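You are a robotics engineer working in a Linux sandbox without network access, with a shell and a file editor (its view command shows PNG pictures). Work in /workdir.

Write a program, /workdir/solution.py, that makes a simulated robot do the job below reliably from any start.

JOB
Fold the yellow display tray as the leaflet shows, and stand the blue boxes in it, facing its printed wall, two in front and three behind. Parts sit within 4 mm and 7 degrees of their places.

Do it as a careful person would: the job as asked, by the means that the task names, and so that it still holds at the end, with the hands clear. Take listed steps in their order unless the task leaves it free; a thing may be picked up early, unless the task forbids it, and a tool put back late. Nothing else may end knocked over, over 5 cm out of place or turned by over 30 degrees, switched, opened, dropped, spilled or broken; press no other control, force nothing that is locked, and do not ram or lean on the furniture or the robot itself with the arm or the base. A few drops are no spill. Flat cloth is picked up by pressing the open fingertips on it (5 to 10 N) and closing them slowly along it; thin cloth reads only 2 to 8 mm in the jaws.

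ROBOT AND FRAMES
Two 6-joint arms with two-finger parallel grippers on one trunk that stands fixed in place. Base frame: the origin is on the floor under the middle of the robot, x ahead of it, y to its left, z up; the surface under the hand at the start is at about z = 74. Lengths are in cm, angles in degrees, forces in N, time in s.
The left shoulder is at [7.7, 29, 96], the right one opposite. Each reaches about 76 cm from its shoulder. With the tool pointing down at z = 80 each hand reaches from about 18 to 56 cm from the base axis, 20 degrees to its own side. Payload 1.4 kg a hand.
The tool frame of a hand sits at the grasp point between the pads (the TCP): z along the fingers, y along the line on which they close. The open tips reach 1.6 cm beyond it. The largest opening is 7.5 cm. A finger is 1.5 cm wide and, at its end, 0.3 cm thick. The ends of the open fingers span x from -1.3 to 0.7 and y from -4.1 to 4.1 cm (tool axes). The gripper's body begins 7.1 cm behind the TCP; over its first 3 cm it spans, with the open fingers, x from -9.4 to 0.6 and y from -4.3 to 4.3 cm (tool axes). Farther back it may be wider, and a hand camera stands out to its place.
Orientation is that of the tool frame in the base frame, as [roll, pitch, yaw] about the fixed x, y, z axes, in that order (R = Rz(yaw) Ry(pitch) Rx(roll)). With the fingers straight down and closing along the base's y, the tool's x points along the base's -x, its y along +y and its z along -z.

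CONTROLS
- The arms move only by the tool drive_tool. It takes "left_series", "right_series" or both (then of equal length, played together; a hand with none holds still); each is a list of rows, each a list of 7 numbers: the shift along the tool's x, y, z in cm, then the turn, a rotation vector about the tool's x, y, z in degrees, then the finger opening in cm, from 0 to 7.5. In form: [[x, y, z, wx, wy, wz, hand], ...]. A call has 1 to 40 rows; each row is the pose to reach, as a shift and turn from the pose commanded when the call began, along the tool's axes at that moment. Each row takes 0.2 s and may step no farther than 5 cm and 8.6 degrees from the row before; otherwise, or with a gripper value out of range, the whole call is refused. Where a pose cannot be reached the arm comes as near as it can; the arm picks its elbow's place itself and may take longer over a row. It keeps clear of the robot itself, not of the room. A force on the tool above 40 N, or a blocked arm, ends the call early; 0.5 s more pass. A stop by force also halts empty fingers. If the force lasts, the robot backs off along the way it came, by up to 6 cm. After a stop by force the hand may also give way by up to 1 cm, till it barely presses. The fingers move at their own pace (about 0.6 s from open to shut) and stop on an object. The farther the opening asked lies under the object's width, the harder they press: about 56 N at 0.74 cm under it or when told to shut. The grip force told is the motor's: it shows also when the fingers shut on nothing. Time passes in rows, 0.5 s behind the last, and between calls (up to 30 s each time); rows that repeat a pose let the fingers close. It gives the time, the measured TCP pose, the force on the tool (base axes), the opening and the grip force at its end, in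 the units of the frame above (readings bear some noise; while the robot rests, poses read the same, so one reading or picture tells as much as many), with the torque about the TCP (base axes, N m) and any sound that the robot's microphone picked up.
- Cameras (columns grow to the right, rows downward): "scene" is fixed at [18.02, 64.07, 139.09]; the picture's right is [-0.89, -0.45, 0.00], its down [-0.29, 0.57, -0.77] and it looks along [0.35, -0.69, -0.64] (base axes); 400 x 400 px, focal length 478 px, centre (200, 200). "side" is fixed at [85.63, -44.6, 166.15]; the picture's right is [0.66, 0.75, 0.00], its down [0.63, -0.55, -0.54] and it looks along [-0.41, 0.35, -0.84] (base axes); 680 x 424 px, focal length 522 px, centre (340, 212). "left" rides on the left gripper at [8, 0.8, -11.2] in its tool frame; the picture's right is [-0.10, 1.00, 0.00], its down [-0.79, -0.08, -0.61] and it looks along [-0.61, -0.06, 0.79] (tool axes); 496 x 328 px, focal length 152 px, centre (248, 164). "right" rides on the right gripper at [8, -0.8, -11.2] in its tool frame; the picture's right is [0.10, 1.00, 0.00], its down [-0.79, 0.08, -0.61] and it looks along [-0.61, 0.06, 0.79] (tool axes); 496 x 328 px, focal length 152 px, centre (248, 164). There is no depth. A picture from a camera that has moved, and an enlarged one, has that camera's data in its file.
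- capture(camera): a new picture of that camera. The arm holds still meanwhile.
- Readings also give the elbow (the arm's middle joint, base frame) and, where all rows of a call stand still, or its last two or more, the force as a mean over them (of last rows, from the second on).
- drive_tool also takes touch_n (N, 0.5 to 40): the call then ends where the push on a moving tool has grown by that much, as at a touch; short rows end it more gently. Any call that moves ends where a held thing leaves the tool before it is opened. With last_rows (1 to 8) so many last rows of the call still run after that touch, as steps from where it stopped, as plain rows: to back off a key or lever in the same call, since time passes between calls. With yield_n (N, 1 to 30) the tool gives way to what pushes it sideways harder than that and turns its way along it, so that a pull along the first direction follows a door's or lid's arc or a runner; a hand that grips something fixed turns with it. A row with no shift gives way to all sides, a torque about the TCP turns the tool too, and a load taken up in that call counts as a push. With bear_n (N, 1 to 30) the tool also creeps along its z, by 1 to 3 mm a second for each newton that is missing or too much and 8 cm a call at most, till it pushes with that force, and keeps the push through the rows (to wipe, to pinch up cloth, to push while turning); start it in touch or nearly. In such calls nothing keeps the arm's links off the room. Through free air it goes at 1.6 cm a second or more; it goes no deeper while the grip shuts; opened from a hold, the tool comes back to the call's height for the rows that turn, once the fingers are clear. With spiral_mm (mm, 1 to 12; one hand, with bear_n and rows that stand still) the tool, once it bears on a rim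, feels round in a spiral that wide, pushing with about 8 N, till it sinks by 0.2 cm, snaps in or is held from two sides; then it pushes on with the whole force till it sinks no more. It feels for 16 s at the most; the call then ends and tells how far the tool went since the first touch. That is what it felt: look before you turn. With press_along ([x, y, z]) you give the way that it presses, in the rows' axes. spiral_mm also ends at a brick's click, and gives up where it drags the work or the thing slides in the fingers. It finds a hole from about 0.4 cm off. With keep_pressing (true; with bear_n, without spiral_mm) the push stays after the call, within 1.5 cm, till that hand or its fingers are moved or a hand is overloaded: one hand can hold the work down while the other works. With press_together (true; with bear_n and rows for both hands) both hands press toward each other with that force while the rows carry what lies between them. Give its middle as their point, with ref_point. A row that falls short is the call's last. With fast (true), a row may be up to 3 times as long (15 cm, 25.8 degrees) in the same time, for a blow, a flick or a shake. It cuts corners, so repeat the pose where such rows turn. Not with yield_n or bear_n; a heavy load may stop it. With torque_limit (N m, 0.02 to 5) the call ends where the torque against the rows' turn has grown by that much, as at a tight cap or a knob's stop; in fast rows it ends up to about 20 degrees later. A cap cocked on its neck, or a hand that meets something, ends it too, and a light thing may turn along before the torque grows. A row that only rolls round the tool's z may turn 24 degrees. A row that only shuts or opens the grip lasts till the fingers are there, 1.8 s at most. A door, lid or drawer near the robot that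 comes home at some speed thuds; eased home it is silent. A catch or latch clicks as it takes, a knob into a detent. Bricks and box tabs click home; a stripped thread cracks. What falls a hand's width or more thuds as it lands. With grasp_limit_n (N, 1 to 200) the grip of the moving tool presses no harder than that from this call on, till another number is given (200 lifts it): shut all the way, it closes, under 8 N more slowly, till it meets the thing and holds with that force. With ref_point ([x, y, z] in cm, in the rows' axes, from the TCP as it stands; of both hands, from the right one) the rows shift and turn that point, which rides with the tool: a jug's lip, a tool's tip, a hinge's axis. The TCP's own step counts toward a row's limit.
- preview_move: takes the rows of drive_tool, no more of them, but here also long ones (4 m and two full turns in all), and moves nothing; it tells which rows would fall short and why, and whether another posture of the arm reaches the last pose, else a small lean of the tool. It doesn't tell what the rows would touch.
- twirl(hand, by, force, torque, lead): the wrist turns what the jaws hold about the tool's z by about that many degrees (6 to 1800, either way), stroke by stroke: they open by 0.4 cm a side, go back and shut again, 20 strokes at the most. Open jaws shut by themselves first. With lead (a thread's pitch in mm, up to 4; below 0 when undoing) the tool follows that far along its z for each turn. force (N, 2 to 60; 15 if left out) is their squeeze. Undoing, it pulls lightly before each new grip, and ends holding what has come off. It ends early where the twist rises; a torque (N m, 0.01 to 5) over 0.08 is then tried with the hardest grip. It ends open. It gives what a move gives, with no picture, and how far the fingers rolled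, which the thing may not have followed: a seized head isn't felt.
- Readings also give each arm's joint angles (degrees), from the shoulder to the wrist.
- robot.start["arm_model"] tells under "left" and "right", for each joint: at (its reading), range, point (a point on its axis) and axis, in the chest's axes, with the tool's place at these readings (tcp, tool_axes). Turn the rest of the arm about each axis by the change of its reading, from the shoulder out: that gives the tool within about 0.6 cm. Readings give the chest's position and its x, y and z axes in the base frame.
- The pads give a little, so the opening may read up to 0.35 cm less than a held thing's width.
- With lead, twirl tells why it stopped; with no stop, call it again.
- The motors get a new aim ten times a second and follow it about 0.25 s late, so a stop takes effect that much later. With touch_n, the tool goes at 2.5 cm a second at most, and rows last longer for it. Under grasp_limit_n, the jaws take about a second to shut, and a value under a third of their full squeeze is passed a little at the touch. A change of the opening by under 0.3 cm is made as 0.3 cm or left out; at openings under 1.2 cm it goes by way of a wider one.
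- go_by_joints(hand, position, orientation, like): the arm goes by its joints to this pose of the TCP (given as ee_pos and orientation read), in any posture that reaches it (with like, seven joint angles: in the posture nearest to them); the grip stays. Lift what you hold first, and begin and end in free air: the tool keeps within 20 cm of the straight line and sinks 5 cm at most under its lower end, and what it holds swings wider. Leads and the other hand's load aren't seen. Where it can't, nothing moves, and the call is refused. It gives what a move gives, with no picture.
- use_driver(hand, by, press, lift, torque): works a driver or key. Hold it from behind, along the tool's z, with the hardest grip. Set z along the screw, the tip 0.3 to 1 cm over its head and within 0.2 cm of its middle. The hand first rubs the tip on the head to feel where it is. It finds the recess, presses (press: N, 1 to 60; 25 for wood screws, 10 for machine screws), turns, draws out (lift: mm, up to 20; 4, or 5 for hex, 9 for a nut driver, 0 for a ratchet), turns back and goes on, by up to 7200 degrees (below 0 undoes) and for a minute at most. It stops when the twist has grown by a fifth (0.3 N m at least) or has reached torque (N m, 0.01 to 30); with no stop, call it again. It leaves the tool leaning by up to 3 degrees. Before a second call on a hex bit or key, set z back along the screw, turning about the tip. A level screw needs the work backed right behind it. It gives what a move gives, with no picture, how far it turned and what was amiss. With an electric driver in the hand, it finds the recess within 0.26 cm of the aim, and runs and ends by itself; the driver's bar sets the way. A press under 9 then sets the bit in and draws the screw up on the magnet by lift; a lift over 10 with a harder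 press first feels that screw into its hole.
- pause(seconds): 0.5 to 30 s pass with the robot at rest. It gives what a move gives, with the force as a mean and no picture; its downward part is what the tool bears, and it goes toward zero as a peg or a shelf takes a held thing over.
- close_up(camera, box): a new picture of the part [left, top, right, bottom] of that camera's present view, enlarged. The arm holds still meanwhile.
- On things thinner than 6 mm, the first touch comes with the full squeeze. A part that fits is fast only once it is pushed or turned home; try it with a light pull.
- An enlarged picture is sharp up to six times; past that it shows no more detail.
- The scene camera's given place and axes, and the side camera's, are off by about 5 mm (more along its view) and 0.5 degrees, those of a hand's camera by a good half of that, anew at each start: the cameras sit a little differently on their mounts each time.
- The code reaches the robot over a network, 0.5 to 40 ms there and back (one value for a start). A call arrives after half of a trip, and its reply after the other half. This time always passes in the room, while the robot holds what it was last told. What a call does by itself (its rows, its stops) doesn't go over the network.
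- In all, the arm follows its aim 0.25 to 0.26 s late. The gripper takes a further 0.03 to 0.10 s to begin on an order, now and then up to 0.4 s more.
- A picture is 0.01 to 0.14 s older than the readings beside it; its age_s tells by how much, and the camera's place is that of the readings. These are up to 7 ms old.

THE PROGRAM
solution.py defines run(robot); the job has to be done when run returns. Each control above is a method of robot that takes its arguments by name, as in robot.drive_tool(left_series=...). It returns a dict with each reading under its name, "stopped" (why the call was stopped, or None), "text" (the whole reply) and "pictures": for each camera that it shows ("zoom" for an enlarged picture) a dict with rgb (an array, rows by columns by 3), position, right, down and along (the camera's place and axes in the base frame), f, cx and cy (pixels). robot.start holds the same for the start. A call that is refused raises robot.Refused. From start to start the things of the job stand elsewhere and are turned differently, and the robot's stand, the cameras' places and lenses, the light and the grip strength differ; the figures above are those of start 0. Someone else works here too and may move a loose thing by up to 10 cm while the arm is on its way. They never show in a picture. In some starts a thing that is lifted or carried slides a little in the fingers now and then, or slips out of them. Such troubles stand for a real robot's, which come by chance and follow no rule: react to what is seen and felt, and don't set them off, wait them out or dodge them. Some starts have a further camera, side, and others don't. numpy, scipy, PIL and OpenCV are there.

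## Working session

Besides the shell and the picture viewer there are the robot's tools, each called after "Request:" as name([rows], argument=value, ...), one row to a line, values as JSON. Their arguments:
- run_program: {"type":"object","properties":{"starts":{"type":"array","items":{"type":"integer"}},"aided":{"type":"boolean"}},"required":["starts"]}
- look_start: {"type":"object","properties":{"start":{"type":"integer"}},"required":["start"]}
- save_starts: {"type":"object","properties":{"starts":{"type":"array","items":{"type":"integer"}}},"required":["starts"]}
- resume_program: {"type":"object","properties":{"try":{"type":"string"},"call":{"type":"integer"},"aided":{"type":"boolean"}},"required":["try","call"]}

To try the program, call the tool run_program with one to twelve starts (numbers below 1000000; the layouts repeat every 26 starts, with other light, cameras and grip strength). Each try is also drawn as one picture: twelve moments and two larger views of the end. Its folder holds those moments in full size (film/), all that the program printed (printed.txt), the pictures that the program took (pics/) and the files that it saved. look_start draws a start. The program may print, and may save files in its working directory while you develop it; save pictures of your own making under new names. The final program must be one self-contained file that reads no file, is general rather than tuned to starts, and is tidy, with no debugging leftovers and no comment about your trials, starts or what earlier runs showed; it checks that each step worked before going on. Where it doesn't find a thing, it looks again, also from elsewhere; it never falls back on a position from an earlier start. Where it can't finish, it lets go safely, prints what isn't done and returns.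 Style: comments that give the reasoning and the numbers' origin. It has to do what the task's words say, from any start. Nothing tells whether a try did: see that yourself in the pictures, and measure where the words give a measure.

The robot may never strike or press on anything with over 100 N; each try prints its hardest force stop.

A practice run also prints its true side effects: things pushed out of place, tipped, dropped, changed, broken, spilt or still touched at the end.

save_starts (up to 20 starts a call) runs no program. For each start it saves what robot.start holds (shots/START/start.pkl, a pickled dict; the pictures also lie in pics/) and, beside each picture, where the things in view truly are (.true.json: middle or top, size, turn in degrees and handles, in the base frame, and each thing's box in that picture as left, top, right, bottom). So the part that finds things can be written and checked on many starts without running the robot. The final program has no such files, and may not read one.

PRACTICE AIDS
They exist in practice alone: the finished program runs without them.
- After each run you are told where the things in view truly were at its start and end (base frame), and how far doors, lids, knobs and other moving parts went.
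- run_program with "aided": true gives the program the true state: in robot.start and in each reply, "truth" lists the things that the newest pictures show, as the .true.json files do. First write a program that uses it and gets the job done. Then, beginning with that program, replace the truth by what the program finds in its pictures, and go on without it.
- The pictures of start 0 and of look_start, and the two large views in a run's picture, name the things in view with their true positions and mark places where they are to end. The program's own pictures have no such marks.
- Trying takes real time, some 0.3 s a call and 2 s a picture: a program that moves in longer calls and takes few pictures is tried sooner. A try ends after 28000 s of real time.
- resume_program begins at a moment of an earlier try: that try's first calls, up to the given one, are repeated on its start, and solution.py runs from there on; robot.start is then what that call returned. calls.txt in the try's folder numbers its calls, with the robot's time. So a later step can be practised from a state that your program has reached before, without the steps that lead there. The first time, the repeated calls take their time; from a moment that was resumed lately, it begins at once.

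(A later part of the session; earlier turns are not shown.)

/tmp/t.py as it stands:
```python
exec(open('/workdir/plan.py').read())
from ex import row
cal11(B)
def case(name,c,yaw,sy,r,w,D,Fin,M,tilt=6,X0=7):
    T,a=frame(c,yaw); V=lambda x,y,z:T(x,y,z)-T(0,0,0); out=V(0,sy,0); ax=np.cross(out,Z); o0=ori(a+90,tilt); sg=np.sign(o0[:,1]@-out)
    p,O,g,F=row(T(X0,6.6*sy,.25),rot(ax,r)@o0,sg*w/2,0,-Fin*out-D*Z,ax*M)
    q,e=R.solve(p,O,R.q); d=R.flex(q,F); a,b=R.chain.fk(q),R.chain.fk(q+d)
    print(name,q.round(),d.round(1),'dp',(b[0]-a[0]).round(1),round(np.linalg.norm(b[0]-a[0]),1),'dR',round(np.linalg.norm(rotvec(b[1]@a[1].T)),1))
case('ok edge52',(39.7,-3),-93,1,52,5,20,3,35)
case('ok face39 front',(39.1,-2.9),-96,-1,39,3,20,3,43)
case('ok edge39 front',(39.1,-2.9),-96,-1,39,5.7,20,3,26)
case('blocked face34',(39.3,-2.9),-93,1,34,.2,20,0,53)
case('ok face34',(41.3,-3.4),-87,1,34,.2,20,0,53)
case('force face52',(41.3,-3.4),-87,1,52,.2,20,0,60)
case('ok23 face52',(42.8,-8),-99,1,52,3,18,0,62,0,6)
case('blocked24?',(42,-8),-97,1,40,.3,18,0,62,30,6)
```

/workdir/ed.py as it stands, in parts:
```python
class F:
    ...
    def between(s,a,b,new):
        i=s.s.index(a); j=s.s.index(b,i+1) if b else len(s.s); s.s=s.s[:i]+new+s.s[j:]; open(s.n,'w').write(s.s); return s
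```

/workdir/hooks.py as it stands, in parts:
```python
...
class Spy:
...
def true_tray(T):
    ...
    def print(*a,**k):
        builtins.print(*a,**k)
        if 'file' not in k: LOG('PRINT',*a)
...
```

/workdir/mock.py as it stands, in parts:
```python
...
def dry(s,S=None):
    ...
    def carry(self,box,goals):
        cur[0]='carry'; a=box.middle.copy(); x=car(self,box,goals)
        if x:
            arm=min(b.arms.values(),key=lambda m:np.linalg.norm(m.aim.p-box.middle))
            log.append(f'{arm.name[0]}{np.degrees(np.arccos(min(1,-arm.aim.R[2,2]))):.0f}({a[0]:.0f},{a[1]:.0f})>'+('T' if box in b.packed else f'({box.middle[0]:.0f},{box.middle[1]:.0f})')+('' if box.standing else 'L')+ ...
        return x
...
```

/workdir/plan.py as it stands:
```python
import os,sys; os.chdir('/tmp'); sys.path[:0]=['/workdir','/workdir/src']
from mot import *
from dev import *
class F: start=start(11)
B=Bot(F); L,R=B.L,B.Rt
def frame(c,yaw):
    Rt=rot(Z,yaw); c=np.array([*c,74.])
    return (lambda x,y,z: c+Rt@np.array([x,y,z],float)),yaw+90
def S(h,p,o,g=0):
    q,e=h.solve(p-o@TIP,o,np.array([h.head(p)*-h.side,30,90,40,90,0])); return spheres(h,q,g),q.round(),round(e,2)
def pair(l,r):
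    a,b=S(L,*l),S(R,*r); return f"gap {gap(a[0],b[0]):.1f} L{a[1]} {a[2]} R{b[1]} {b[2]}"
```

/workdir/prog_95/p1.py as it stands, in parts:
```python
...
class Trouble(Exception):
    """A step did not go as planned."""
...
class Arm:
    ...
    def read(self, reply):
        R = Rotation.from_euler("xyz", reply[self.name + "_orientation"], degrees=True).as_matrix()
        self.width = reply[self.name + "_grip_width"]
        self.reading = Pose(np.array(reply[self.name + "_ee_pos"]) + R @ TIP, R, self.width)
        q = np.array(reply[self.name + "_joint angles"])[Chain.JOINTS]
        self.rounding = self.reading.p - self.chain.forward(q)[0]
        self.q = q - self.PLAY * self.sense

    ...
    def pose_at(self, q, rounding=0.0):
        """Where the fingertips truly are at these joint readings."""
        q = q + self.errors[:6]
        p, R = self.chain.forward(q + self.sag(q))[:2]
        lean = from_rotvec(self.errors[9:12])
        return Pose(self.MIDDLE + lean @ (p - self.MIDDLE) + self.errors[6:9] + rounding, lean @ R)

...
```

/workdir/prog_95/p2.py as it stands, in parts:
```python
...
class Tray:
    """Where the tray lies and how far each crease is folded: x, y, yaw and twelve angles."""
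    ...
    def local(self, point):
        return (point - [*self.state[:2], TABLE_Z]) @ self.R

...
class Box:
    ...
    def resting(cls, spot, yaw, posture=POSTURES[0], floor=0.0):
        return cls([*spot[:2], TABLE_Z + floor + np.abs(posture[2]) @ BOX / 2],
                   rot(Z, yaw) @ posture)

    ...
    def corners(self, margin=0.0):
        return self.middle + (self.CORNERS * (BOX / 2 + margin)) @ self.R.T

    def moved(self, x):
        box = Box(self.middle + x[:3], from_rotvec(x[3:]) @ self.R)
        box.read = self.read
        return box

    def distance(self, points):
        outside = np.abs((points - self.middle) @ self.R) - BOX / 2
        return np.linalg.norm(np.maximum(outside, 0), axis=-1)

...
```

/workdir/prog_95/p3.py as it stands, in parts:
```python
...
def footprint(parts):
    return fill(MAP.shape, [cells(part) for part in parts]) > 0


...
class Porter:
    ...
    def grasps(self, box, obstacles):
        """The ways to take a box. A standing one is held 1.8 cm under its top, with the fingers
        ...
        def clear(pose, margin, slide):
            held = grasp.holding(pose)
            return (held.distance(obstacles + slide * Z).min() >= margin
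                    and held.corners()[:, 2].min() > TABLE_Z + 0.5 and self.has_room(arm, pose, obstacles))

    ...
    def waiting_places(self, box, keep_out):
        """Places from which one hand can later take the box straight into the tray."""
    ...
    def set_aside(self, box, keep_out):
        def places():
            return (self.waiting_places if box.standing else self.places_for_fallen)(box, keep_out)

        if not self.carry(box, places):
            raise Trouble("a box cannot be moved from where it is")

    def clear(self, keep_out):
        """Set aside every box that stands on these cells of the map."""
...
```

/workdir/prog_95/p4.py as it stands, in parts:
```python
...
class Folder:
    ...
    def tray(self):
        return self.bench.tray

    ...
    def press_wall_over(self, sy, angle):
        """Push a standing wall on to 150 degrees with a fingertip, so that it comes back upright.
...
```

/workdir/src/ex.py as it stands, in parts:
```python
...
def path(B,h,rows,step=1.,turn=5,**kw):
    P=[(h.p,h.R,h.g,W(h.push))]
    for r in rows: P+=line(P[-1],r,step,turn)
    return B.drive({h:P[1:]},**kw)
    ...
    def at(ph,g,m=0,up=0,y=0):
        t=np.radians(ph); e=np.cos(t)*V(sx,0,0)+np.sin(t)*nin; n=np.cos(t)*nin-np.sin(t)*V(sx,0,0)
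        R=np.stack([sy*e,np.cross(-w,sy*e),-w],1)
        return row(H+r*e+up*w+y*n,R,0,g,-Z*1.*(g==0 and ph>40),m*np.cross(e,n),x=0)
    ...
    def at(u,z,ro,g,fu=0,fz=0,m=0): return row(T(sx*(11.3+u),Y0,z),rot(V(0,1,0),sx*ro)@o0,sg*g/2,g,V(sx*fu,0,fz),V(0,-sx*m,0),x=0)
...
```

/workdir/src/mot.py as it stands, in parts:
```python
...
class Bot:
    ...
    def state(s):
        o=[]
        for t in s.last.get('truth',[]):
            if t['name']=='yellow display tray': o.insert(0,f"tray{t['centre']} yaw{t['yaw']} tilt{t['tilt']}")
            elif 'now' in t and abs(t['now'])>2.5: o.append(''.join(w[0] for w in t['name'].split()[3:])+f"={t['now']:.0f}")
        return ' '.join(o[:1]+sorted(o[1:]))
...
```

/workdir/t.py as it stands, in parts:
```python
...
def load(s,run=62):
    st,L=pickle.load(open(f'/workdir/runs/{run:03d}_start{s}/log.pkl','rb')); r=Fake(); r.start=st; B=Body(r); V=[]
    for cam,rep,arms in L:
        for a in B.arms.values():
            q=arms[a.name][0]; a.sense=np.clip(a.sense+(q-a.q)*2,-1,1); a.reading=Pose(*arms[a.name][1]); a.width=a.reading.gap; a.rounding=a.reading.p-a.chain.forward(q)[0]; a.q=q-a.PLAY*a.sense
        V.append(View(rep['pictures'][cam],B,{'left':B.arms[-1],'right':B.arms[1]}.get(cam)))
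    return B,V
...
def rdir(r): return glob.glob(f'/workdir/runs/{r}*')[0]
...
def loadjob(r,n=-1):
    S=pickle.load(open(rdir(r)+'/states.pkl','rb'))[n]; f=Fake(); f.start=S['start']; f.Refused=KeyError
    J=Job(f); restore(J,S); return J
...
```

Request:
resume_program(try="095_start115", call=311, aided=true)

```text
start 115: the program ran to its end; ended at 633 s after 1 calls; force stops 1, the hardest at 40 N; side effects: offer tray is still touched; offer tray right inner is still touched; picture: runs/099_start115/film.png
truly, at the start (base frame, cm): yellow display tray middle [47.2, -6.9, 74.1], turned -91.0 degrees; cistern block box middle [40.4, 20.1, 78.1], turned -107.0 degrees; cistern block box middle [49.7, 25.2, 78.1], turned -81.0 degrees; cistern block box middle [28.3, -24.8, 78.1], turned -69.0 degrees; cistern block box middle [41.0, -40.0, 78.1], turned -106.0 degrees; cistern block box middle [57.0, -37.3, 78.1], turned -111.0 degrees; yellow display tray right front ear middle [37.5, -20.8, 74.1], turned to 0.0 degrees (shut 90.0, open 0.0); yellow display tray right outer wall middle [46.9, -20.9, 74.1], turned to 0.0 degrees (shut 90.0, open 0.0); yellow display tray front wall middle [37.7, -6.7, 74.1], turned to 0.0 degrees (shut 90.0, open 0.0); yellow display tray right wall top middle [46.8, -23.9, 74.1], turned to 0.0 degrees (shut 90.0, open 0.0); yellow display tray right inner wall middle [46.7, -26.8, 74.1], turned to 0.0 degrees (shut 90.0, open 0.0); yellow display tray right back ear middle [56.3, -21.2, 74.1], turned to 0.0 degrees (shut 90.0, open 0.0); yellow display tray back wall middle [56.8, -7.1, 74.1], turned to 0.0 degrees (shut 90.0, open 0.0); yellow display tray left front ear middle [38.1, 7.4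, 74.1], turned to 0.0 degrees (shut 90.0, open 0.0); yellow display tray left outer wall middle [47.6, 7.1, 74.1], turned to 0.0 degrees (shut 90.0, open 0.0); yellow display tray left wall top middle [47.6, 10.1, 74.1], turned to 0.0 degrees (shut 90.0, open 0.0)
truly, at the end (base frame, cm): yellow display tray middle [35.4, -2.2, 74.1], turned -96.0 degrees; cistern block box middle [60.1, 22.9, 78.1], turned -8.0 degrees; cistern block box middle [58.3, 12.2, 78.1], turned -18.0 degrees; cistern block box middle [49.0, -43.1, 78.1], turned 164.0 degrees; cistern block box middle [39.9, -44.5, 78.1], turned 157.0 degrees; cistern block box middle [57.0, -37.3, 78.1], turned -111.0 degrees; yellow display tray right wall top middle [34.2, -14.0, 79.8], turned to 3.9 degrees (shut 90.0, open 0.0); yellow display tray right inner wall middle [34.3, -13.1, 82.5], turned to 23.4 degrees (shut 90.0, open 0.0); yellow display tray right outer wall middle [34.2, -13.8, 76.8], turned to 84.1 degrees (shut 90.0, open 0.0); yellow display tray left front ear middle [32.4, 9.4, 77.0], turned to 84.7 degrees (shut 90.0, open 0.0); yellow display tray right front ear middle [30.2, -12.8, 77.0], turned to 88.7 degrees (shut 90.0, open 0.0); yellow display tray right back ear middle [38.4, -13.7, 77.1], turned to 88.5 degrees (shut 90.0, open 0.0); yellow display tray left back ear middle [40.7, 8.6, 77.1], turned to 83.3 degrees (shut 90.0, open 0.0); yellow display tray left outer wall middle [36.8, 11.7, 74.2], turned to 0.0 degrees (shut 90.0, open 0.0); yellow display tray front wall middle [28.2, -1.5, 76.8], turned to 83.9 degrees (shut 90.0, open 0.0); yellow display tray back wall middle [42.6, -3.0, 76.8], turned to 81.9 degrees (shut 90.0, open 0.0)
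truly, parts that move: yellow display tray right front ear turns from 90 (shut) to 0 (open) degrees: 0 at the start, -40.5 to 162.6 on the way, 88.7 at the end; yellow display tray right outer wall turns from 90 (shut) to 0 (open) degrees: 0 at the start, -0.2 to 84.1 on the way, 84.1 at the end; yellow display tray front wall turns from 90 (shut) to 0 (open) degrees: 0 at the start, 0 to 150.6 on the way, 83.9 at the end; yellow display tray right wall top turns from 90 (shut) to 0 (open) degrees: 0 at the start, 0 to 6 on the way, 3.9 at the end; yellow display tray right inner wall turns from 90 (shut) to 0 (open) degrees: 0 at the start, 0 to 50 on the way, 23.4 at the end; yellow display tray right back ear turns from 90 (shut) to 0 (open) degrees: 0 at the start, -31.6 to 156.6 on the way, 88.5 at the end; yellow display tray back wall turns from 90 (shut) to 0 (open) degrees: 0 at the start, 0 to 148.3 on the way, 81.9 at the end; yellow display tray left front ear turns from 90 (shut) to 0 (open) degrees: 0 at the start, -40.5 to 162.4 on the way, 84.7 at the end
```

Request:
resume_program(try="095_start115", call=312, aided=true)

```text
start 115: the program ran to its end; ended at 634 s after 1 calls; force stops 0; side effects: offer tray is still touched; offer tray right inner is still touched; picture: runs/100_start115/film.png
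truly, at the start (base frame, cm): yellow display tray middle [47.2, -6.9, 74.1], turned -91.0 degrees; cistern block box middle [40.4, 20.1, 78.1], turned -107.0 degrees; cistern block box middle [49.7, 25.2, 78.1], turned -81.0 degrees; cistern block box middle [28.3, -24.8, 78.1], turned -69.0 degrees; cistern block box middle [41.0, -40.0, 78.1], turned -106.0 degrees; cistern block box middle [57.0, -37.3, 78.1], turned -111.0 degrees; yellow display tray right front ear middle [37.5, -20.8, 74.1], turned to 0.0 degrees (shut 90.0, open 0.0); yellow display tray right outer wall middle [46.9, -20.9, 74.1], turned to 0.0 degrees (shut 90.0, open 0.0); yellow display tray front wall middle [37.7, -6.7, 74.1], turned to 0.0 degrees (shut 90.0, open 0.0); yellow display tray right wall top middle [46.8, -23.9, 74.1], turned to 0.0 degrees (shut 90.0, open 0.0); yellow display tray right inner wall middle [46.7, -26.8, 74.1], turned to 0.0 degrees (shut 90.0, open 0.0); yellow display tray right back ear middle [56.3, -21.2, 74.1], turned to 0.0 degrees (shut 90.0, open 0.0); yellow display tray back wall middle [56.8, -7.1, 74.1], turned to 0.0 degrees (shut 90.0, open 0.0); yellow display tray left front ear middle [38.1, 7.4, 74.1], turned to 0.0 degrees (shut 90.0, open 0.0); yellow display tray left outer wall middle [47.6, 7.1, 74.1], turned to 0.0 degrees (shut 90.0, open 0.0); yellow display tray left wall top middle [47.6, 10.1, 74.1], turned to 0.0 degrees (shut 90.0, open 0.0)
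truly, at the end (base frame, cm): yellow display tray middle [35.4, -2.2, 74.1], turned -96.0 degrees; cistern block box middle [60.1, 22.9, 78.1], turned -8.0 degrees; cistern block box middle [58.3, 12.2, 78.1], turned -18.0 degrees; cistern block box middle [49.0, -43.1, 78.1], turned 164.0 degrees; cistern block box middle [39.9, -44.5, 78.1], turned 157.0 degrees; cistern block box middle [57.0, -37.3, 78.1], turned -111.0 degrees; yellow display tray right wall top middle [34.3, -13.1, 79.7], turned to 28.9 degrees (shut 90.0, open 0.0); yellow display tray right outer wall middle [34.2, -13.4, 76.8], turned to 92.7 degrees (shut 90.0, open 0.0); yellow display tray right inner wall middle [34.5, -10.4, 80.7], turned to 42.4 degrees (shut 90.0, open 0.0); yellow display tray left front ear middle [32.4, 9.4, 77.0], turned to 84.7 degrees (shut 90.0, open 0.0); yellow display tray right back ear middle [38.7, -12.6, 77.1], turned to 108.2 degrees (shut 90.0, open 0.0); yellow display tray right front ear middle [29.9, -11.2, 77.0], turned to 118.9 degrees (shut 90.0, open 0.0); yellow display tray left back ear middle [40.7, 8.6, 77.1], turned to 83.3 degrees (shut 90.0, open 0.0); yellow display tray left outer wall middle [36.8, 11.7, 74.2], turned to 0.0 degrees (shut 90.0, open 0.0); yellow display tray front wall middle [28.2, -1.5, 76.8], turned to 83.3 degrees (shut 90.0, open 0.0); yellow display tray back wall middle [42.6, -3.0, 76.8], turned to 81.6 degrees (shut 90.0, open 0.0)
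truly, parts that move: yellow display tray right front ear turns from 90 (shut) to 0 (open) degrees: 0 at the start, 0 to 118.9 on the way, 118.9 at the end; yellow display tray right outer wall turns from 90 (shut) to 0 (open) degrees: 0 at the start, 0 to 92.7 on the way, 92.7 at the end; yellow display tray front wall turns from 90 (shut) to 0 (open) degrees: 0 at the start, 0 to 83.9 on the way, 83.3 at the end; yellow display tray right wall top turns from 90 (shut) to 0 (open) degrees: 0 at the start, 0 to 28.9 on the way, 28.9 at the end; yellow display tray right inner wall turns from 90 (shut) to 0 (open) degrees: 0 at the start, 0 to 42.4 on the way, 42.4 at the end; yellow display tray right back ear turns from 90 (shut) to 0 (open) degrees: 0 at the start, 0 to 108.2 on the way, 108.2 at the end; yellow display tray back wall turns from 90 (shut) to 0 (open) degrees: 0 at the start, 0 to 81.9 on the way, 81.6 at the end; yellow display tray left front ear turns from 90 (shut) to 0 (open) degrees: 0 at the start, 0 to 84.7 on the way, 84.7 at the end
```

```bash
cd /workdir && export OMP_NUM_THREADS=1 OPENBLAS_NUM_THREADS=1 && cat > u2.py <<'E'
from t import *
import re
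def rows(d):
    TR=pickle.load(open(d+'/views.pkl','rb'))[2]
    st=np.full(15,np.nan); S={}
    for n,t,stop,rep,T in TR:
        x=true_tray(T); st=np.where(np.isnan(x),st,x); S[n]=st
    N=np.array(sorted(S)); at=lambda n:S[N[N<=n].max()]
    L=[(int(l.split()[0]),l.split()[2:]) for l in open(d+'/out.txt') if len(l.split())>2 and l.split()[2] in('turn_ear','close_end','press_home')]
    return S,N,at,L
if __name__=='__main__':
  for r in sys.argv[1:]:
    for d in sorted(glob.glob(f'runs/{r}*')):
        try: S,N,at,L=rows(d)
        except Exception as e: continue
        E=[n for n,w in L if w[0]=='turn_ear']; C=[n for n,w in L if w[0]=='close_end']
        if not C: continue
        A=np.array([S[n] for n in N]); mx=np.nanmax(A[:,3:5],0)
        c1=[n for n,w in L if n>C[0]][0]
        seg=A[(N>C[0])&(N<=c1)]
        print(d[5:].ljust(13),'max %.0f %.0f'%tuple(mx),'| F',*['%.1f'%at(n)[3] for n in E[:4]+C[:1]],'min %.1f'%np.nanmin(seg[:,3]),'| B',*['%.1f'%at(n)[4] for n in E[:4]+C[:1]],'min %.1f'%np.nanmin(seg[:,4]),'top %.0f'%np.nanmax(seg[:,10]))
E
python3 u2.py 084 085 086 096
```

```text
084_start23   max 160 148 | F 91.1 90.2 90.1 90.6 90.6 min 87.4 | B 84.1 84.1 84.6 84.5 84.9 min 82.0 top 87
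084_start24   max 161 160 | F 92.1 90.1 90.1 90.5 90.5 min 87.6 | B 91.1 91.1 90.1 90.1 89.9 min 87.2 top 93
084_start25   max 161 154 | F 91.2 90.8 90.8 90.4 90.4 min 87.5 | B 89.6 89.6 90.2 90.2 90.1 min 86.4 top 92
084_start26   max 160 158 | F 90.8 90.1 90.1 90.3 90.3 min 87.0 | B 90.4 90.4 89.8 89.8 89.6 min 87.3 top 98
084_start27   max 160 151 | F 91.2 90.1 90.1 90.0 90.0 min 87.2 | B 89.4 89.4 89.9 89.9 89.7 min 86.6 top 91
084_start28   max 160 154 | F 90.8 90.3 90.2 90.3 90.3 min 87.1 | B 89.5 89.5 89.8 89.8 89.4 min 85.0 top 98
084_start29   max 161 149 | F 92.0 90.3 90.3 90.5 90.5 min 87.4 | B 85.9 85.9 86.4 86.4 86.8 min 83.4 top 92
084_start30   max 161 148 | F 91.9 90.4 90.4 90.9 90.9 min 87.3 | B 84.8 84.7 85.3 85.2 85.5 min 83.2 top 92
085_start31   max 161 150 | F 91.8 90.5 90.5 91.0 90.9 min 88.5 | B 86.4 86.4 87.1 86.9 87.4 min 84.0 top 92
085_start34   max 160 159 | F 91.2 89.6 89.6 89.7 89.7 min 86.8 | B 89.9 89.9 90.1 90.1 90.6 min 85.7 top 98
085_start38   max 161 148 | F 92.1 90.7 90.7 90.4 90.4 min 87.0 | B 84.3 84.3 84.8 84.7 85.1 min 85.0 top 81
085_start49   max 160 148 | F 90.1 90.1 90.1 90.1 90.1 min 86.8 | B 83.5 83.5 83.9 83.8 84.1 min 82.1 top 90
085_start56   max 161 160 | F 92.5 90.1 90.1 90.0 90.0 min 87.2 | B 91.1 91.0 89.7 89.7 89.8 min 85.9 top 93
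086_start58   max 161 159 | F 91.5 90.3 90.3 90.0 90.0 min 87.2 | B 90.4 90.4 89.4 89.4 90.1 min 85.9 top 93
086_start59   max 161 159 | F 92.2 90.4 90.3 89.7 89.7 min 87.4 | B 90.5 90.5 90.5 90.5 90.0 min 87.3 top 94
086_start61   max 151 149 | F 85.6 86.0 86.0 86.3 86.3 min 83.8 | B 85.4 85.4 86.0 85.9 86.2 min 83.3 top 80
086_start62   max 161 148 | F 91.2 90.4 90.4 90.7 90.6 min 87.3 | B 84.9 84.8 85.5 85.4 85.7 min 82.0 top 92
086_start63   max 161 148 | F 91.1 90.2 90.2 90.0 90.0 min 87.2 | B 84.3 84.2 84.7 84.7 85.0 min 81.9 top 89
086_start65   max 161 160 | F 91.4 90.2 90.2 90.2 90.2 min 86.8 | B 91.1 91.1 89.7 89.7 90.2 min 86.3 top 91
086_start66   max 161 160 | F 91.3 90.0 90.0 90.2 90.2 min 87.2 | B 90.3 90.3 89.9 89.9 90.3 min 85.7 top 90
086_start68   max 152 153 | F 86.5 86.8 86.8 87.1 87.1 min 84.3 | B 89.6 89.6 89.9 89.9 89.5 min 85.5 top 93
086_start70   max 161 159 | F 92.1 90.4 90.4 91.1 91.1 min 87.3 | B 90.7 90.7 89.9 89.9 90.0 min 85.8 top 92
096_start104  max 161 150 | F 91.8 90.5 90.5 90.5 90.5 min 87.4 | B 86.6 86.6 87.2 87.2 87.5 min 83.9 top 94
096_start113  max 161 160 | F 92.0 90.4 90.4 90.7 90.7 min 87.6 | B 90.4 90.4 90.3 90.3 89.9 min 86.8 top 95
096_start115  max 152 150 | F 86.3 86.7 86.6 87.0 87.0 min 84.1 | B 86.6 86.6 87.0 87.0 87.3 min 83.2 top 92
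```

```bash
cd /workdir && export OMP_NUM_THREADS=1 OPENBLAS_NUM_THREADS=1 && cat > u3.py <<'E'
from t import *
def go(r,full=False):
    TR=pickle.load(open(rdir(r)+'/views.pkl','rb'))[2]; SS=pickle.load(open(rdir(r)+'/states.pkl','rb')); J=loadjob(r)
    L=[(int(l.split()[0]),l.split()[2:]) for l in open(rdir(r)+'/out.txt') if len(l.split())>2 and l.split()[2] in('raise_wall','turn_ear')]
    out=r[4:].ljust(9)
    for (a,w),(b,_) in zip(L,L[1:]):
        if w[0]!='raise_wall': continue
        sy=int(w[1]); seg=[x for x in TR if a<x[0]<=b]; A=[true_tray(x[4])[Tray.WALLS[sy]] for x in seg]
        if not np.nanmax(np.r_[0,A])>143: continue
        tr=Tray(SS[a]['tray']); k=int(np.nanargmax(A)); out+=f' | {"FB"[sy>0]}'
        for x in seg[k-(4 if full else 1):k+1]:
            arm=J.bench.arms[1]; arm.sense*=0; arm.read(x[3]); h=arm.now
            f=max((tr.local(h.p+h.R@[.45,s*h.gap/2,0]) for s in SIDES),key=lambda e:e[1]*sy)
            u,z=f[1]*sy-WALL_Y,f[2]-CARD/2; st=true_tray(x[4])
            out+=f' {st[Tray.WALLS[sy]]:.0f}(f{np.degrees(np.arctan2(z,u)):.0f} r{np.hypot(u,z):.1f} x{f[0]:.1f} F{x[3]["right_wrist_force"][0]:.0f},{x[3]["right_wrist_force"][2]:.0f})'
    print(out)
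for r in sys.argv[1:]:
    for d in sorted(glob.glob(f'runs/{r}*')): go(d[5:],'start' in r)
E
python3 u3.py 085 086 096
```

```text
start31   | B 146(f158 r4.4 x6.6 F4,21) 150(f161 r4.4 x6.7 F1,22) | F 146(f152 r4.4 x6.1 F-5,19) 151(f156 r4.4 x6.1 F-3,21) | F 158(f161 r4.4 x5.8 F-2,15) 161(f164 r4.3 x5.8 F-3,21)
start33   | B 146(f157 r4.4 x6.7 F3,20) 149(f159 r4.3 x6.8 F2,22)
start34   | B 143(f162 r4.3 x6.7 F4,19) 146(f163 r4.3 x6.7 F0,21) | B 148(f158 r4.3 x6.3 F7,18) 159(f168 r4.3 x6.4 F5,22) | F 146(f150 r4.4 x5.9 F-5,18) 149(f154 r4.3 x5.9 F-5,21) | F 153(f156 r4.4 x5.9 F-1,16) 160(f163 r4.2 x5.8 F-2,19)
start38   | B 144(f156 r4.3 x6.8 F4,19) 148(f160 r4.3 x6.8 F2,24) | F 146(f150 r4.4 x6.0 F-5,18) 150(f154 r4.3 x6.1 F-3,22) | F 159(f160 r4.4 x6.0 F-2,14) 161(f161 r4.2 x5.9 F-0,22)
start49   | B 144(f161 r4.3 x6.3 F3,19) 148(f163 r4.2 x6.3 F2,20) | F 145(f151 r4.2 x6.0 F-7,16) 149(f155 r4.1 x6.0 F-6,20) | F 149(f154 r4.3 x5.9 F-4,14) 160(f165 r4.2 x5.9 F-3,18)
start56   | B 144(f158 r4.4 x6.6 F4,20) 147(f161 r4.4 x6.6 F2,23) | B 149(f156 r4.4 x6.6 F5,18) 160(f166 r4.4 x6.7 F4,23) | F 146(f149 r4.2 x6.1 F-6,17) 150(f154 r4.2 x6.1 F-8,22) | F 157(f156 r4.2 x6.0 F-5,12) 161(f160 r4.1 x6.0 F-7,20)
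start58   | B 145(f159 r4.4 x6.5 F3,20) 148(f160 r4.2 x6.5 F-0,22) | B 148(f157 r4.2 x6.3 F5,16) 159(f168 r4.3 x6.4 F4,25) | F 146(f151 r4.1 x6.0 F-9,17) 150(f155 r4.1 x6.0 F-7,20) | F 154(f156 r4.3 x6.0 F-4,15) 161(f163 r4.3 x6.0 F-3,21)
start59   | B 144(f156 r4.4 x6.6 F8,18) 148(f160 r4.4 x6.7 F1,24) | B 149(f156 r4.2 x6.6 F5,17) 159(f165 r4.3 x6.6 F4,24) | F 146(f148 r4.1 x6.1 F-7,18) 150(f152 r4.1 x6.2 F-5,22) | F 157(f155 r4.2 x6.0 F-4,14) 161(f159 r4.1 x6.0 F-4,21)
start61   | B 145(f156 r4.4 x6.7 F5,22) 149(f159 r4.4 x6.7 F2,23) | F 146(f150 r4.5 x6.0 F-4,18) 151(f155 r4.5 x6.1 F-3,23)
start62   | B 145(f159 r4.3 x6.5 F4,19) 148(f161 r4.3 x6.5 F5,23) | F 146(f151 r4.3 x6.1 F-7,17) 149(f155 r4.3 x6.1 F-5,21) | F 153(f156 r4.5 x5.9 F-2,17) 161(f163 r4.3 x5.8 F-3,21)
start63   | B 144(f155 r4.3 x7.0 F6,19) 148(f158 r4.3 x7.0 F5,25) | F 145(f149 r4.0 x6.0 F-7,18) 148(f153 r4.0 x6.0 F-6,21) | F 151(f152 r4.4 x6.0 F-3,18) 161(f160 r4.3 x6.0 F-3,22)
start65   | B 145(f159 r4.3 x6.6 F3,20) 148(f161 r4.2 x6.7 F3,22) | B 150(f159 r4.3 x6.4 F6,17) 160(f169 r4.4 x6.5 F4,20) | F 146(f150 r4.3 x6.1 F-8,16) 149(f154 r4.2 x6.1 F-6,20) | F 153(f155 r4.3 x6.1 F-4,16) 161(f163 r4.2 x6.0 F-1,22)
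start66   | B 143(f157 r4.1 x6.5 F6,16) 146(f162 r4.2 x6.6 F6,21) | B 148(f157 r4.3 x6.3 F6,17) 160(f168 r4.4 x6.3 F5,22) | F 146(f150 r4.2 x6.0 F-5,17) 149(f154 r4.2 x6.1 F-6,20) | F 153(f155 r4.4 x5.9 F-2,17) 161(f163 r4.3 x5.9 F-4,21)
start68   | B 142(f159 r4.3 x6.6 F4,20) 145(f161 r4.3 x6.7 F1,23) | B 147(f156 r4.3 x6.4 F6,19) 153(f162 r4.4 x6.4 F3,22) | F 147(f148 r4.1 x6.2 F-8,19) 152(f153 r4.0 x6.2 F-7,21)
start70   | B 143(f159 r4.3 x6.8 F4,20) 146(f162 r4.3 x6.8 F1,23) | B 149(f158 r4.3 x6.5 F5,20) 159(f167 r4.4 x6.5 F3,22) | F 146(f151 r4.3 x6.1 F-8,18) 150(f154 r4.2 x6.1 F-5,20) | F 157(f158 r4.3 x6.1 F-4,14) 161(f162 r4.2 x6.1 F-4,22)
start104  | B 146(f158 r4.4 x6.4 F3,20) 150(f161 r4.3 x6.5 F2,23) | F 146(f151 r4.5 x5.9 F-2,18) 150(f155 r4.4 x5.9 F-3,21) | F 158(f160 r4.5 x5.9 F-2,14) 161(f163 r4.3 x5.7 F-0,22)
start113  | B 143(f156 r4.2 x6.8 F7,18) 147(f159 r4.3 x6.8 F4,25) | B 148(f154 r4.3 x6.6 F7,17) 160(f164 r4.3 x6.6 F4,23) | F 146(f150 r4.3 x6.0 F-6,17) 150(f153 r4.3 x6.0 F-5,20) | F 158(f158 r4.3 x6.0 F-2,15) 161(f161 r4.3 x6.1 F-4,23)
start114 
start115  | B 146(f155 r4.4 x6.9 F6,22) 150(f158 r4.4 x6.9 F2,24) | F 147(f149 r4.1 x5.9 F-8,20) 152(f154 r4.1 x5.9 F-5,22)
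```

```bash
cd /workdir
grep -c "" /dev/null; for r in 07[6-9] 08[0-6] 095 096; do for d in runs/${r}_*; do n=$(grep -c "left the tool\|not in the jaws" $d/printed.txt); [ "$n" != 0 ] && echo -n "$d:$n "; done; done; echo; ls -d runs/07[6-9]_* runs/08[0-6]_* | wc -l; cat t13.py | head -30
```

```text
0
runs/078_start20:1 runs/084_start29:1 runs/085_start33:1 runs/085_start56:2 runs/095_start104:1 runs/095_start105:1 runs/095_start106:1 runs/095_start109:1 runs/095_start113:2 runs/095_start114:1 
41
from t import *
def slips(r):
    VV,F,TR=pickle.load(open(rdir(r)+'/views.pkl','rb')); J=loadjob(r); out=[]; holds=0
    for sx,arm in J.bench.arms.items():
        ref=None
        for n,t,stop,rep,T in TR:
            B=[x for x in T or [] if x['name'].startswith('cis')]
            if arm.name+'_ee_pos' not in rep or not B: continue
            arm.sense*=0; arm.read(rep); h=arm.now
            x=min(B,key=lambda x:np.linalg.norm(x['centre']-h.p)); d=x['centre']-h.p
            held=rep[arm.name+'_grip_force']>4 and arm.width>3 and np.linalg.norm(d)<6
            if stop and ref is not None: out.append(f'{n} STOP {stop[:70]} w{arm.width}')
            if not held: ref=None; continue
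            holds+=ref is None
            if ref is not None and (abs(d[2]-ref[0])>0.45 or abs(x.get('tilt',0)-ref[1])>12): out.append(f"{n} {arm.name[0]} dz {d[2]-ref[0]:.1f} tilt {ref[1]}->{x.get('tilt')} bottom {x['centre'][2]-78.1:.1f}")
            ref=(d[2],x.get('tilt',0))
    print(r,holds,'holds:','; '.join(out))
if __name__=='__main__':
    for pat in sys.argv[1:]:
        for d in sorted(glob.glob(f'runs/{pat}*/views.pkl')):
            try: slips(d.split('/')[1])
            except Exception as e: print(d,repr(e)[:60])
```

View /workdir/runs/095_start113/film.png

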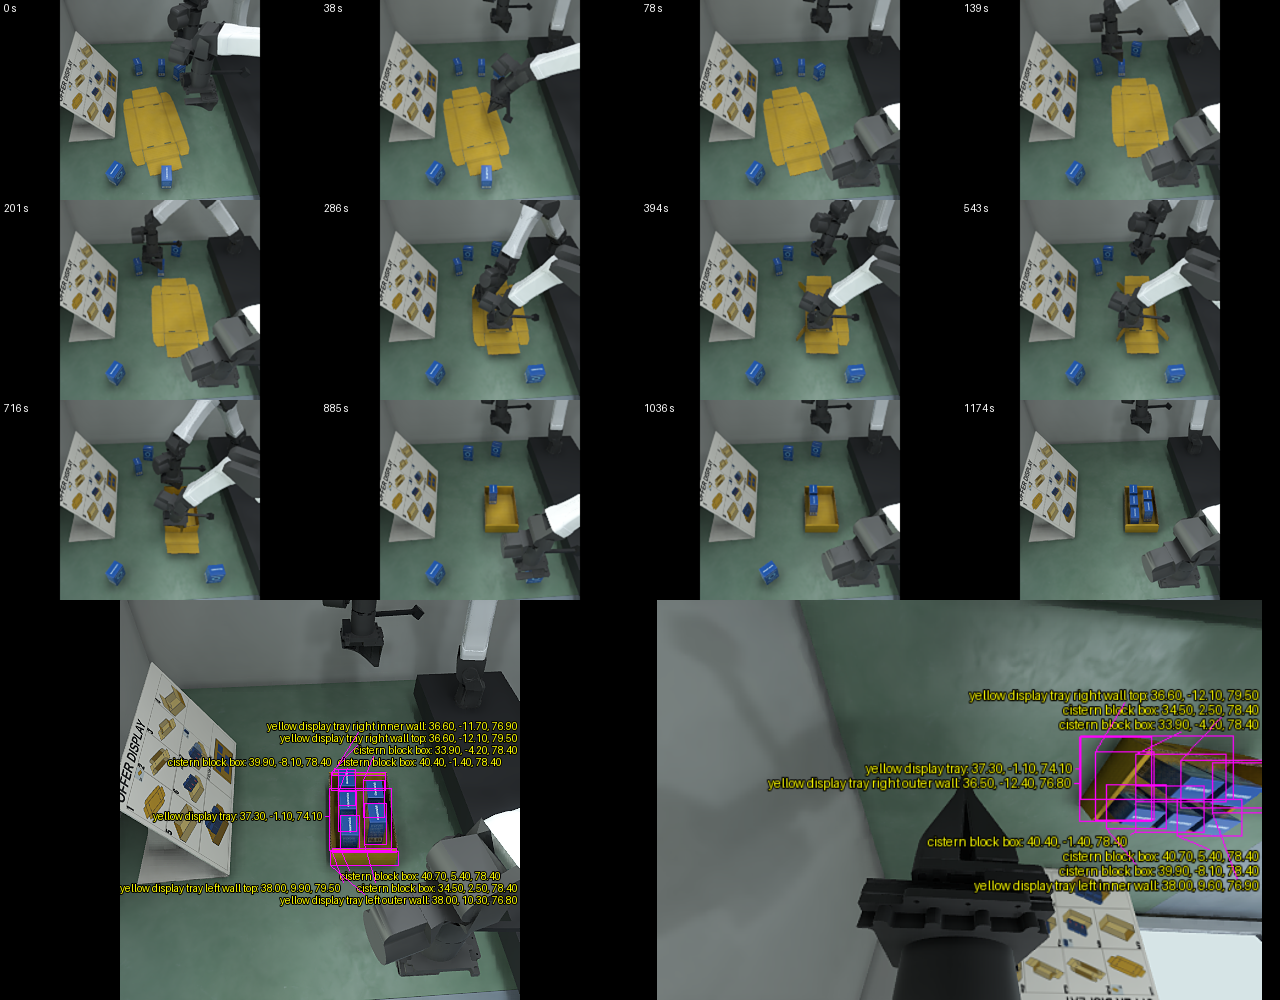

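```bash
cd /workdir && sed -n '/^class Box/,$p' prog/p2.py; cat ed.py
```

```text
class Box:
    """A box's middle and axes: x along its printed faces, z toward its top."""

    CORNERS = np.array(list(itertools.product(SIDES, repeat=3)))
    INSIDE = np.array(list(itertools.product((-0.8, -0.3, 0.3, 0.8), repeat=3))) * BOX / 2
    NAME, NAME_Y = 4.0, -0.11  # the length of the name on its top, and where its ink is centred
    POSTURES = (np.eye(3), rot(X, 90), rot(Y, 90))  # standing, on a face, on a narrow side

    def __init__(self, middle, R):
        self.middle, self.R = np.array(middle, float), R
        self.share = 0.0    # of its outline that met an edge when it was measured
        self.looks = 0      # how often a hand has looked at it from near by
        self.placings = 0   # how often it has been stood in the tray since it last passed there
        self.read = 0.0     # how many clear looks at its name agree on which way round it is

    @classmethod
    def resting(cls, spot, yaw, posture=POSTURES[0], floor=0.0):
        return cls([*spot[:2], TABLE_Z + floor + np.abs(posture[2]) @ BOX / 2],
                   rot(Z, yaw) @ posture)

    @property
    def yaw(self):
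        return turn_between(Z, X, self.R[:, 0])

    @property
    def standing(self):
        return self.R[2, 2] > cos(12)

    def corners(self, margin=0.0):
        return self.middle + (self.CORNERS * (BOX / 2 + margin)) @ self.R.T

    def moved(self, x):
        box = Box(self.middle + x[:3], from_rotvec(x[3:]) @ self.R)
        box.read = self.read
        return box

    def distance(self, points):
        outside = np.abs((points - self.middle) @ self.R) - BOX / 2
        return np.linalg.norm(np.maximum(outside, 0), axis=-1)

    def blue_share(self, view):
        """How much of the box's volume shows blue in a view, and how much shows at all."""
        kinds = view.kind_of(self.middle + self.INSIDE @ self.R.T)
        return (kinds == BLUE).mean(), (kinds != HIDDEN).mean()

    def best_views(self, views):
        """The four nearest views that show most of it."""
        return sorted(views, key=lambda view: np.prod(self.blue_share(view)) ** 2
                      / np.linalg.norm(view.origin - self.middle))[-4:]

    def is_in(self, views):
        blue, seen = np.sum([self.blue_share(view) for view in self.best_views(views)], 0)
        return blue > 0.7 * seen > 0

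    def measured(self, views, reach):
        """This box moved onto its edges in the views, with the share of its outline that met
        one. It stays level on what it rests on."""
        found = fit(lambda x: [self.moved(x).corners()], np.zeros(6),
                    [2, 2, 0.005, 0.05, 0.05, 20], views, BLUE, reach)
        box = self.moved(found.x)
        sure = np.sqrt(np.diag(found.covariance))[:2].max() < 0.3 and found.matched >= 12
        box.share = found.share if sure else 0.0
        return box

    def whiteness(self, view, points):
        """The red light from points given in the box's frame: blue card has hardly any."""
        pixels = view.pixels(self.middle + points @ self.R.T).astype(np.float32)
        return cv2.remap(view.rgb[..., 0], pixels[..., 0], pixels[..., 1], cv2.INTER_CUBIC)

    def by_name(self, view):
        """This box moved so that the white name lies along the middle of its top, and turned so
        that it reads from its -y side; None if the view does not show the name well."""
        box = self
        x, y = np.meshgrid(np.arange(-3, 3.01, 0.04), np.arange(-1.4, 1.41, 0.04))
        for band in (0.9, 0.6, 0.45):
            ink = box.whiteness(view, np.dstack([x, y, np.full_like(x, BOX[2] / 2)]))
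            ink = cv2.morphologyEx(ink, cv2.MORPH_TOPHAT, np.ones((27, 1))) * (np.abs(y) < band)
            level = np.median(ink.max(0))
            inked = np.clip(3 * ink.max(0) / (level + 1) - 1, 0, 1)
            inked = cv2.morphologyEx(inked[None], cv2.MORPH_CLOSE, np.ones((1, 7)))[0]
            inked = np.r_[np.minimum.accumulate(inked[75::-1])[:0:-1], np.minimum.accumulate(inked[75:])]
            ink = np.maximum(ink - 0.2 * level, 0) * inked + 1e-9
            line = np.polyfit(x.ravel(), y.ravel(), 2, w=np.sqrt(ink.ravel()))
            along = inked @ x[0] / (inked.sum() + 1e-9)
            box = box.moved(np.r_[box.R @ [along, np.average(y, weights=ink), 0],
                                  box.R[:, 2] * np.degrees(line[1] + 2 * line[0] * along)])
        height = np.sqrt(np.average((y - np.polyval(line, x)) ** 2, weights=ink))
        if level < 15 or abs(0.04 * inked.sum() - self.NAME) > 0.25 or height > 0.2:
            return None
        # The tall letters stand at both ends, so the line through the ink curves up there.
        box.read += np.clip(line[0] / 0.009, -1, 1)
        if box.read < 0:
            box.read, box.R = -box.read, box.R @ rot(Z, 180)
        return box.moved(np.r_[-self.NAME_Y * box.R[:, 1], 0, 0, 0])

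    def name_contrast(self, view):
        """How much lighter than its sides the middle of the upper end is; only the top has a name."""
        x, y = np.meshgrid(np.arange(-1.6, 1.61, 0.1), np.arange(-1.4, 1.41, 0.1))
        rows = self.whiteness(view, np.dstack([x, y, np.full_like(x, BOX[2] / 2)])).mean(1)
        return (rows[7:-7] - (rows[:-14] + rows[14:]) / 2).max()

    def by_print(self, view):
        """This fallen box with its top at the right end. By rectified pictures, a face has its ring
        0.5 cm above the middle, and a narrow side its bar code 2.4 cm below."""
        up, turn = np.round(self.R[2]), np.arange(0, 360, 10)[:, None]
        height, radius = (0.5, 1.2) if up[1] else (-2.4, 0.8)
        mark = up * BOX / 2 + radius * (cos(turn) * Z + sin(turn) * np.cross(up, Z))
        here, there = self.whiteness(view, np.stack([mark + height * Z, mark - height * Z])).mean(1)
        return Box(self.middle, self.R if here > there else self.R @ rot(up, 180))


def standing_in(tray, view):
    """The boxes that stand in the closed tray. There their glossy sides mirror the yellow card,
    so they are found by their blue tops and the names on them."""
    found = []
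    top = np.array([(x, y, BOX[2] / 2) for x in (-2, -0.7, 0.7, 2) for y in (-1.1, 1.1)])
    for x, y, yaw in itertools.product(range(-18, 19), range(-10, 11), range(0, 180, 15)):
        box = Box.resting(tray.point((x / 2, y / 2, 0)), tray.yaw + yaw, floor=CARD)
        kinds = view.kind_of(box.middle + top @ box.R.T)
        if ((kinds == BLUE).sum() >= max(5, (kinds != HIDDEN).sum())
                and all(other.distance(box.middle) > 1 for other in found)):
            found += filter(None, [box.by_name(view)])
    return found


def box_near(spot, floor, views):
    """The box that best fits the edges about a spot, in any turn; standing if that fits well."""
    views = Box.resting(spot, 0).best_views(views)
    best = None
    for posture in Box.POSTURES:
        fits = [Box.resting(spot, yaw, posture, floor).measured(views, 2.0)
                for yaw in range(-180, 0, 30)]
        box = max(fits, key=lambda box: box.share)
        if best is None or box.share > best.share + 0.1:
            best = box
        if best.share > 0.8:
            break
    return best


def find_boxes(views, where, tray, known, count):
    """Up to count boxes other than the known ones, on the cells of the map named by where.
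    Each view votes on the space over the table: a box's volume is blue from all sides."""
    worth = np.array([0, -0.2, -1.5, -1, 1], np.float32)  # by the pixel's kind; print is plain
    space = MAP + np.array([0.9, 2.7, 4.5, 6.2, 7.6])[:, None, None, None] * Z
    found, where = [], where.copy()
    for _ in range(count + 4):
        taken = [box.corners(0.4) for box in known + found]
        votes = sum(worth[view.without(taken).kind_of(space)] for view in views)
        tall, low = (cv2.blur(layer.mean(0), (7, 7)) for layer in (votes, votes[:2]))
        score = np.maximum(tall, 0.7 * low) * where
        if len(found) == count or score.max() < 0.25:
            break
        spot = MAP[np.unravel_index(score.argmax(), score.shape)]
        where &= np.linalg.norm(MAP - spot, axis=-1) > 3
        box = box_near(spot, CARD * tray.covers(spot), views)
        if box.share > 0.55 and all(other.distance(box.middle) > 1.5 for other in known + found):
            for view in box.best_views(views) if box.standing else ():
                named = box.by_name(view)
                if named:  # several views place it better than one, so take only which way it reads
                    box.read, box.R = named.read, box.R @ rot(Z, 180 * (named.R[:, 0] @ box.R[:, 0] < 0))
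            found.append(box)
    return found


class F:
    def __init__(s,n): s.n=f'/workdir/prog/p{n}.py' if isinstance(n,int) else n; s.s=open(s.n).read()
    def r(s,a,b):
        assert s.s.count(a)==1,(s.s.count(a),a); s.s=s.s.replace(a,b); open(s.n,'w').write(s.s); return s
    def between(s,a,b,new):
        i=s.s.index(a); j=s.s.index(b,i+1) if b else len(s.s); s.s=s.s[:i]+new+s.s[j:]; open(s.n,'w').write(s.s); return s
```

```bash
cd /workdir && export OMP_NUM_THREADS=1 OPENBLAS_NUM_THREADS=1 && python3 - <<'E'
import sys; sys.path.insert(0,'/workdir')
from ed import F
F(4).r("""        self.wrung = {sy: 0 for sy in SIDES}
""","""        self.wrung, self.pressed = Counter(), Counter()  # how often each long wall was, by its side
""").r("""            self.press_wall_over(sy, angle)
""","""            self.press_wall_over(sy, angle)
            self.pressed[sy] += 1
""").r('''    def raise_wall(self, sy):
''','''    def wall_stands(self, sy):
        """One press leaves a wall at up to 86 degrees, the second at 90: too close to tell by sight.
        The end wall drags it 3 degrees back, and under 84 its ears stand in the way of the top."""
        return self.pressed[sy] >= 2 and self.tray.state[Tray.WALLS[sy]] > 85

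    def raise_wall(self, sy):
''')
F(1).r("from collections import namedtuple","from collections import Counter, namedtuple")
F(5).r("""lambda: tray.state[Tray.WALLS[sy]] > 85,""","""lambda: folder.wall_stands(sy),""").r("self.fill_next, 25)","self.fill_next, 40)")
F(3).r('''    def places_for_fallen(self''','''    def places_between(self, box):
        """Places well nearer the middle, where either arm can take the box on."""
        obstacles = self.obstacles(box)
        spots = sorted(self.spots(box, footprint([]))[::4], key=lambda spot: abs(spot[1]))
        for spot, turn in itertools.product(spots[:30], (0, 45, -45, 90, -90)):
            place = Box.resting(spot, turn, box.R)
            if (abs(spot[1]) < abs(box.middle[1]) - 8
                    and len({grasp.arm for grasp in self.grasps(place, obstacles)}) == 2):
                yield place

    def places_for_fallen(self''').between("    def set_aside(","    def clear(self, keep_out)",'''    def set_aside(self, box, keep_out):
        """Take a box to a place where it can wait. Failing that, take away a neighbour that may
        hem the hand in, or else hand the box on toward the other arm."""
        def places():
            return (self.waiting_places if box.standing else self.places_for_fallen)(box, keep_out)

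        if self.carry(box, places) or self.carry(box, lambda: self.places_between(box)):
            return
        around = np.linalg.norm((MAP - box.middle)[..., :2], axis=-1) < 14  # a hand's span and a box
        for other in sorted(self.bench.boxes, key=lambda other: box.distance(other.middle))[1:]:
            if (other.standing and (footprint([other.corners()]) & around).any()
                    and self.carry(other, lambda: self.waiting_places(other, keep_out | around))):
                return
        raise Trouble("a box cannot be moved from where it is")

''').r('''Failing that, take away a neighbour that may
        hem the hand in, or else hand the box on toward the other arm."""''','''Failing that, hand it on toward the other arm,
        or else take away a neighbour that may hem the hand in."""''')
E
cat > mock3.py <<'E'
"""dry runs from the real surveys of logged tries, with noise: mock3.py SEED RUN..."""
import mock,t,sys
from t import *
seed=int(sys.argv[1])
for pat in sys.argv[2:]:
    for d in sorted(glob.glob(f'runs/{pat}*/states.pkl')):
        SS=pickle.load(open(d,'rb')); k=min(k for k in SS if isinstance(k,int) and k>0)
        if k>120: continue
        s=int(d.split('start')[1].split('/')[0]); rng=np.random.default_rng([seed,s])
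        def S(J):
            b=J.bench; x=SS[k]; b.open=x['open']; b.tray=Tray(x['tray']); b.boxes=[]
            for sx,a in b.arms.items(): a.errors=x['arms'][sx]['errors']; a.wall=x['arms'][sx].get('wall',a.wall); a.aim=a.pose_at(a.aim_q)
            for e in x['boxes']:
                y=Box(e['middle'],e['R']); y.read=e['read']
                if seed: y=y.moved(np.r_[rng.normal(0,.5,2),0,0,0,rng.normal(0,3)])
                b.boxes.append(y)
            if seed: b.tray.state[:3]+=rng.normal(0,.5,3); mock.DRIFT[:]=rng.uniform([-.5,-1.5,-2.5],[1.1,1.5,2.5])
        try: mock.dry(s%26,S)
        except Exception as e: print(s,'FAIL crash',repr(e))
E
python3 mock3.py 0 096_start114 096_start104
```

```text
10 12s 860s | W-62 l15(56,21)>(35,-0)^3 r52(43,23)>(53,-34)^9 r0(35,-0)>(34,-44)^12 SLIDE r15(30,-31)>(53,-42)^12 !raise_wall(1,) 89; looking again !raise_wall(-1,) 89; looking again END r0(53,-34)>T^9 r52(69,-29)>(53,-29)^3 r0(53,-29)>T^12 r0(43,-43)>T^12 r0(34,-44)>T^12 r0(53,-42)>T^12
0 6s 852s | W-62 r0(46,-30)>(53,-34)^3 SLIDE l15(52,29)>(58,28)^3 l30(42,27)>(59,13)^3 r0(38,-33)>(38,-44)^3 !raise_wall(1,) 89; looking again !raise_wall(-1,) 89; looking again END r0(53,-34)>T^9 l0(59,13)>T^12 l0(58,28)>T^12 r0(38,-44)>T^12 r42(67,-26)>(53,-28)^3 r0(53,-28)>T^12
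```

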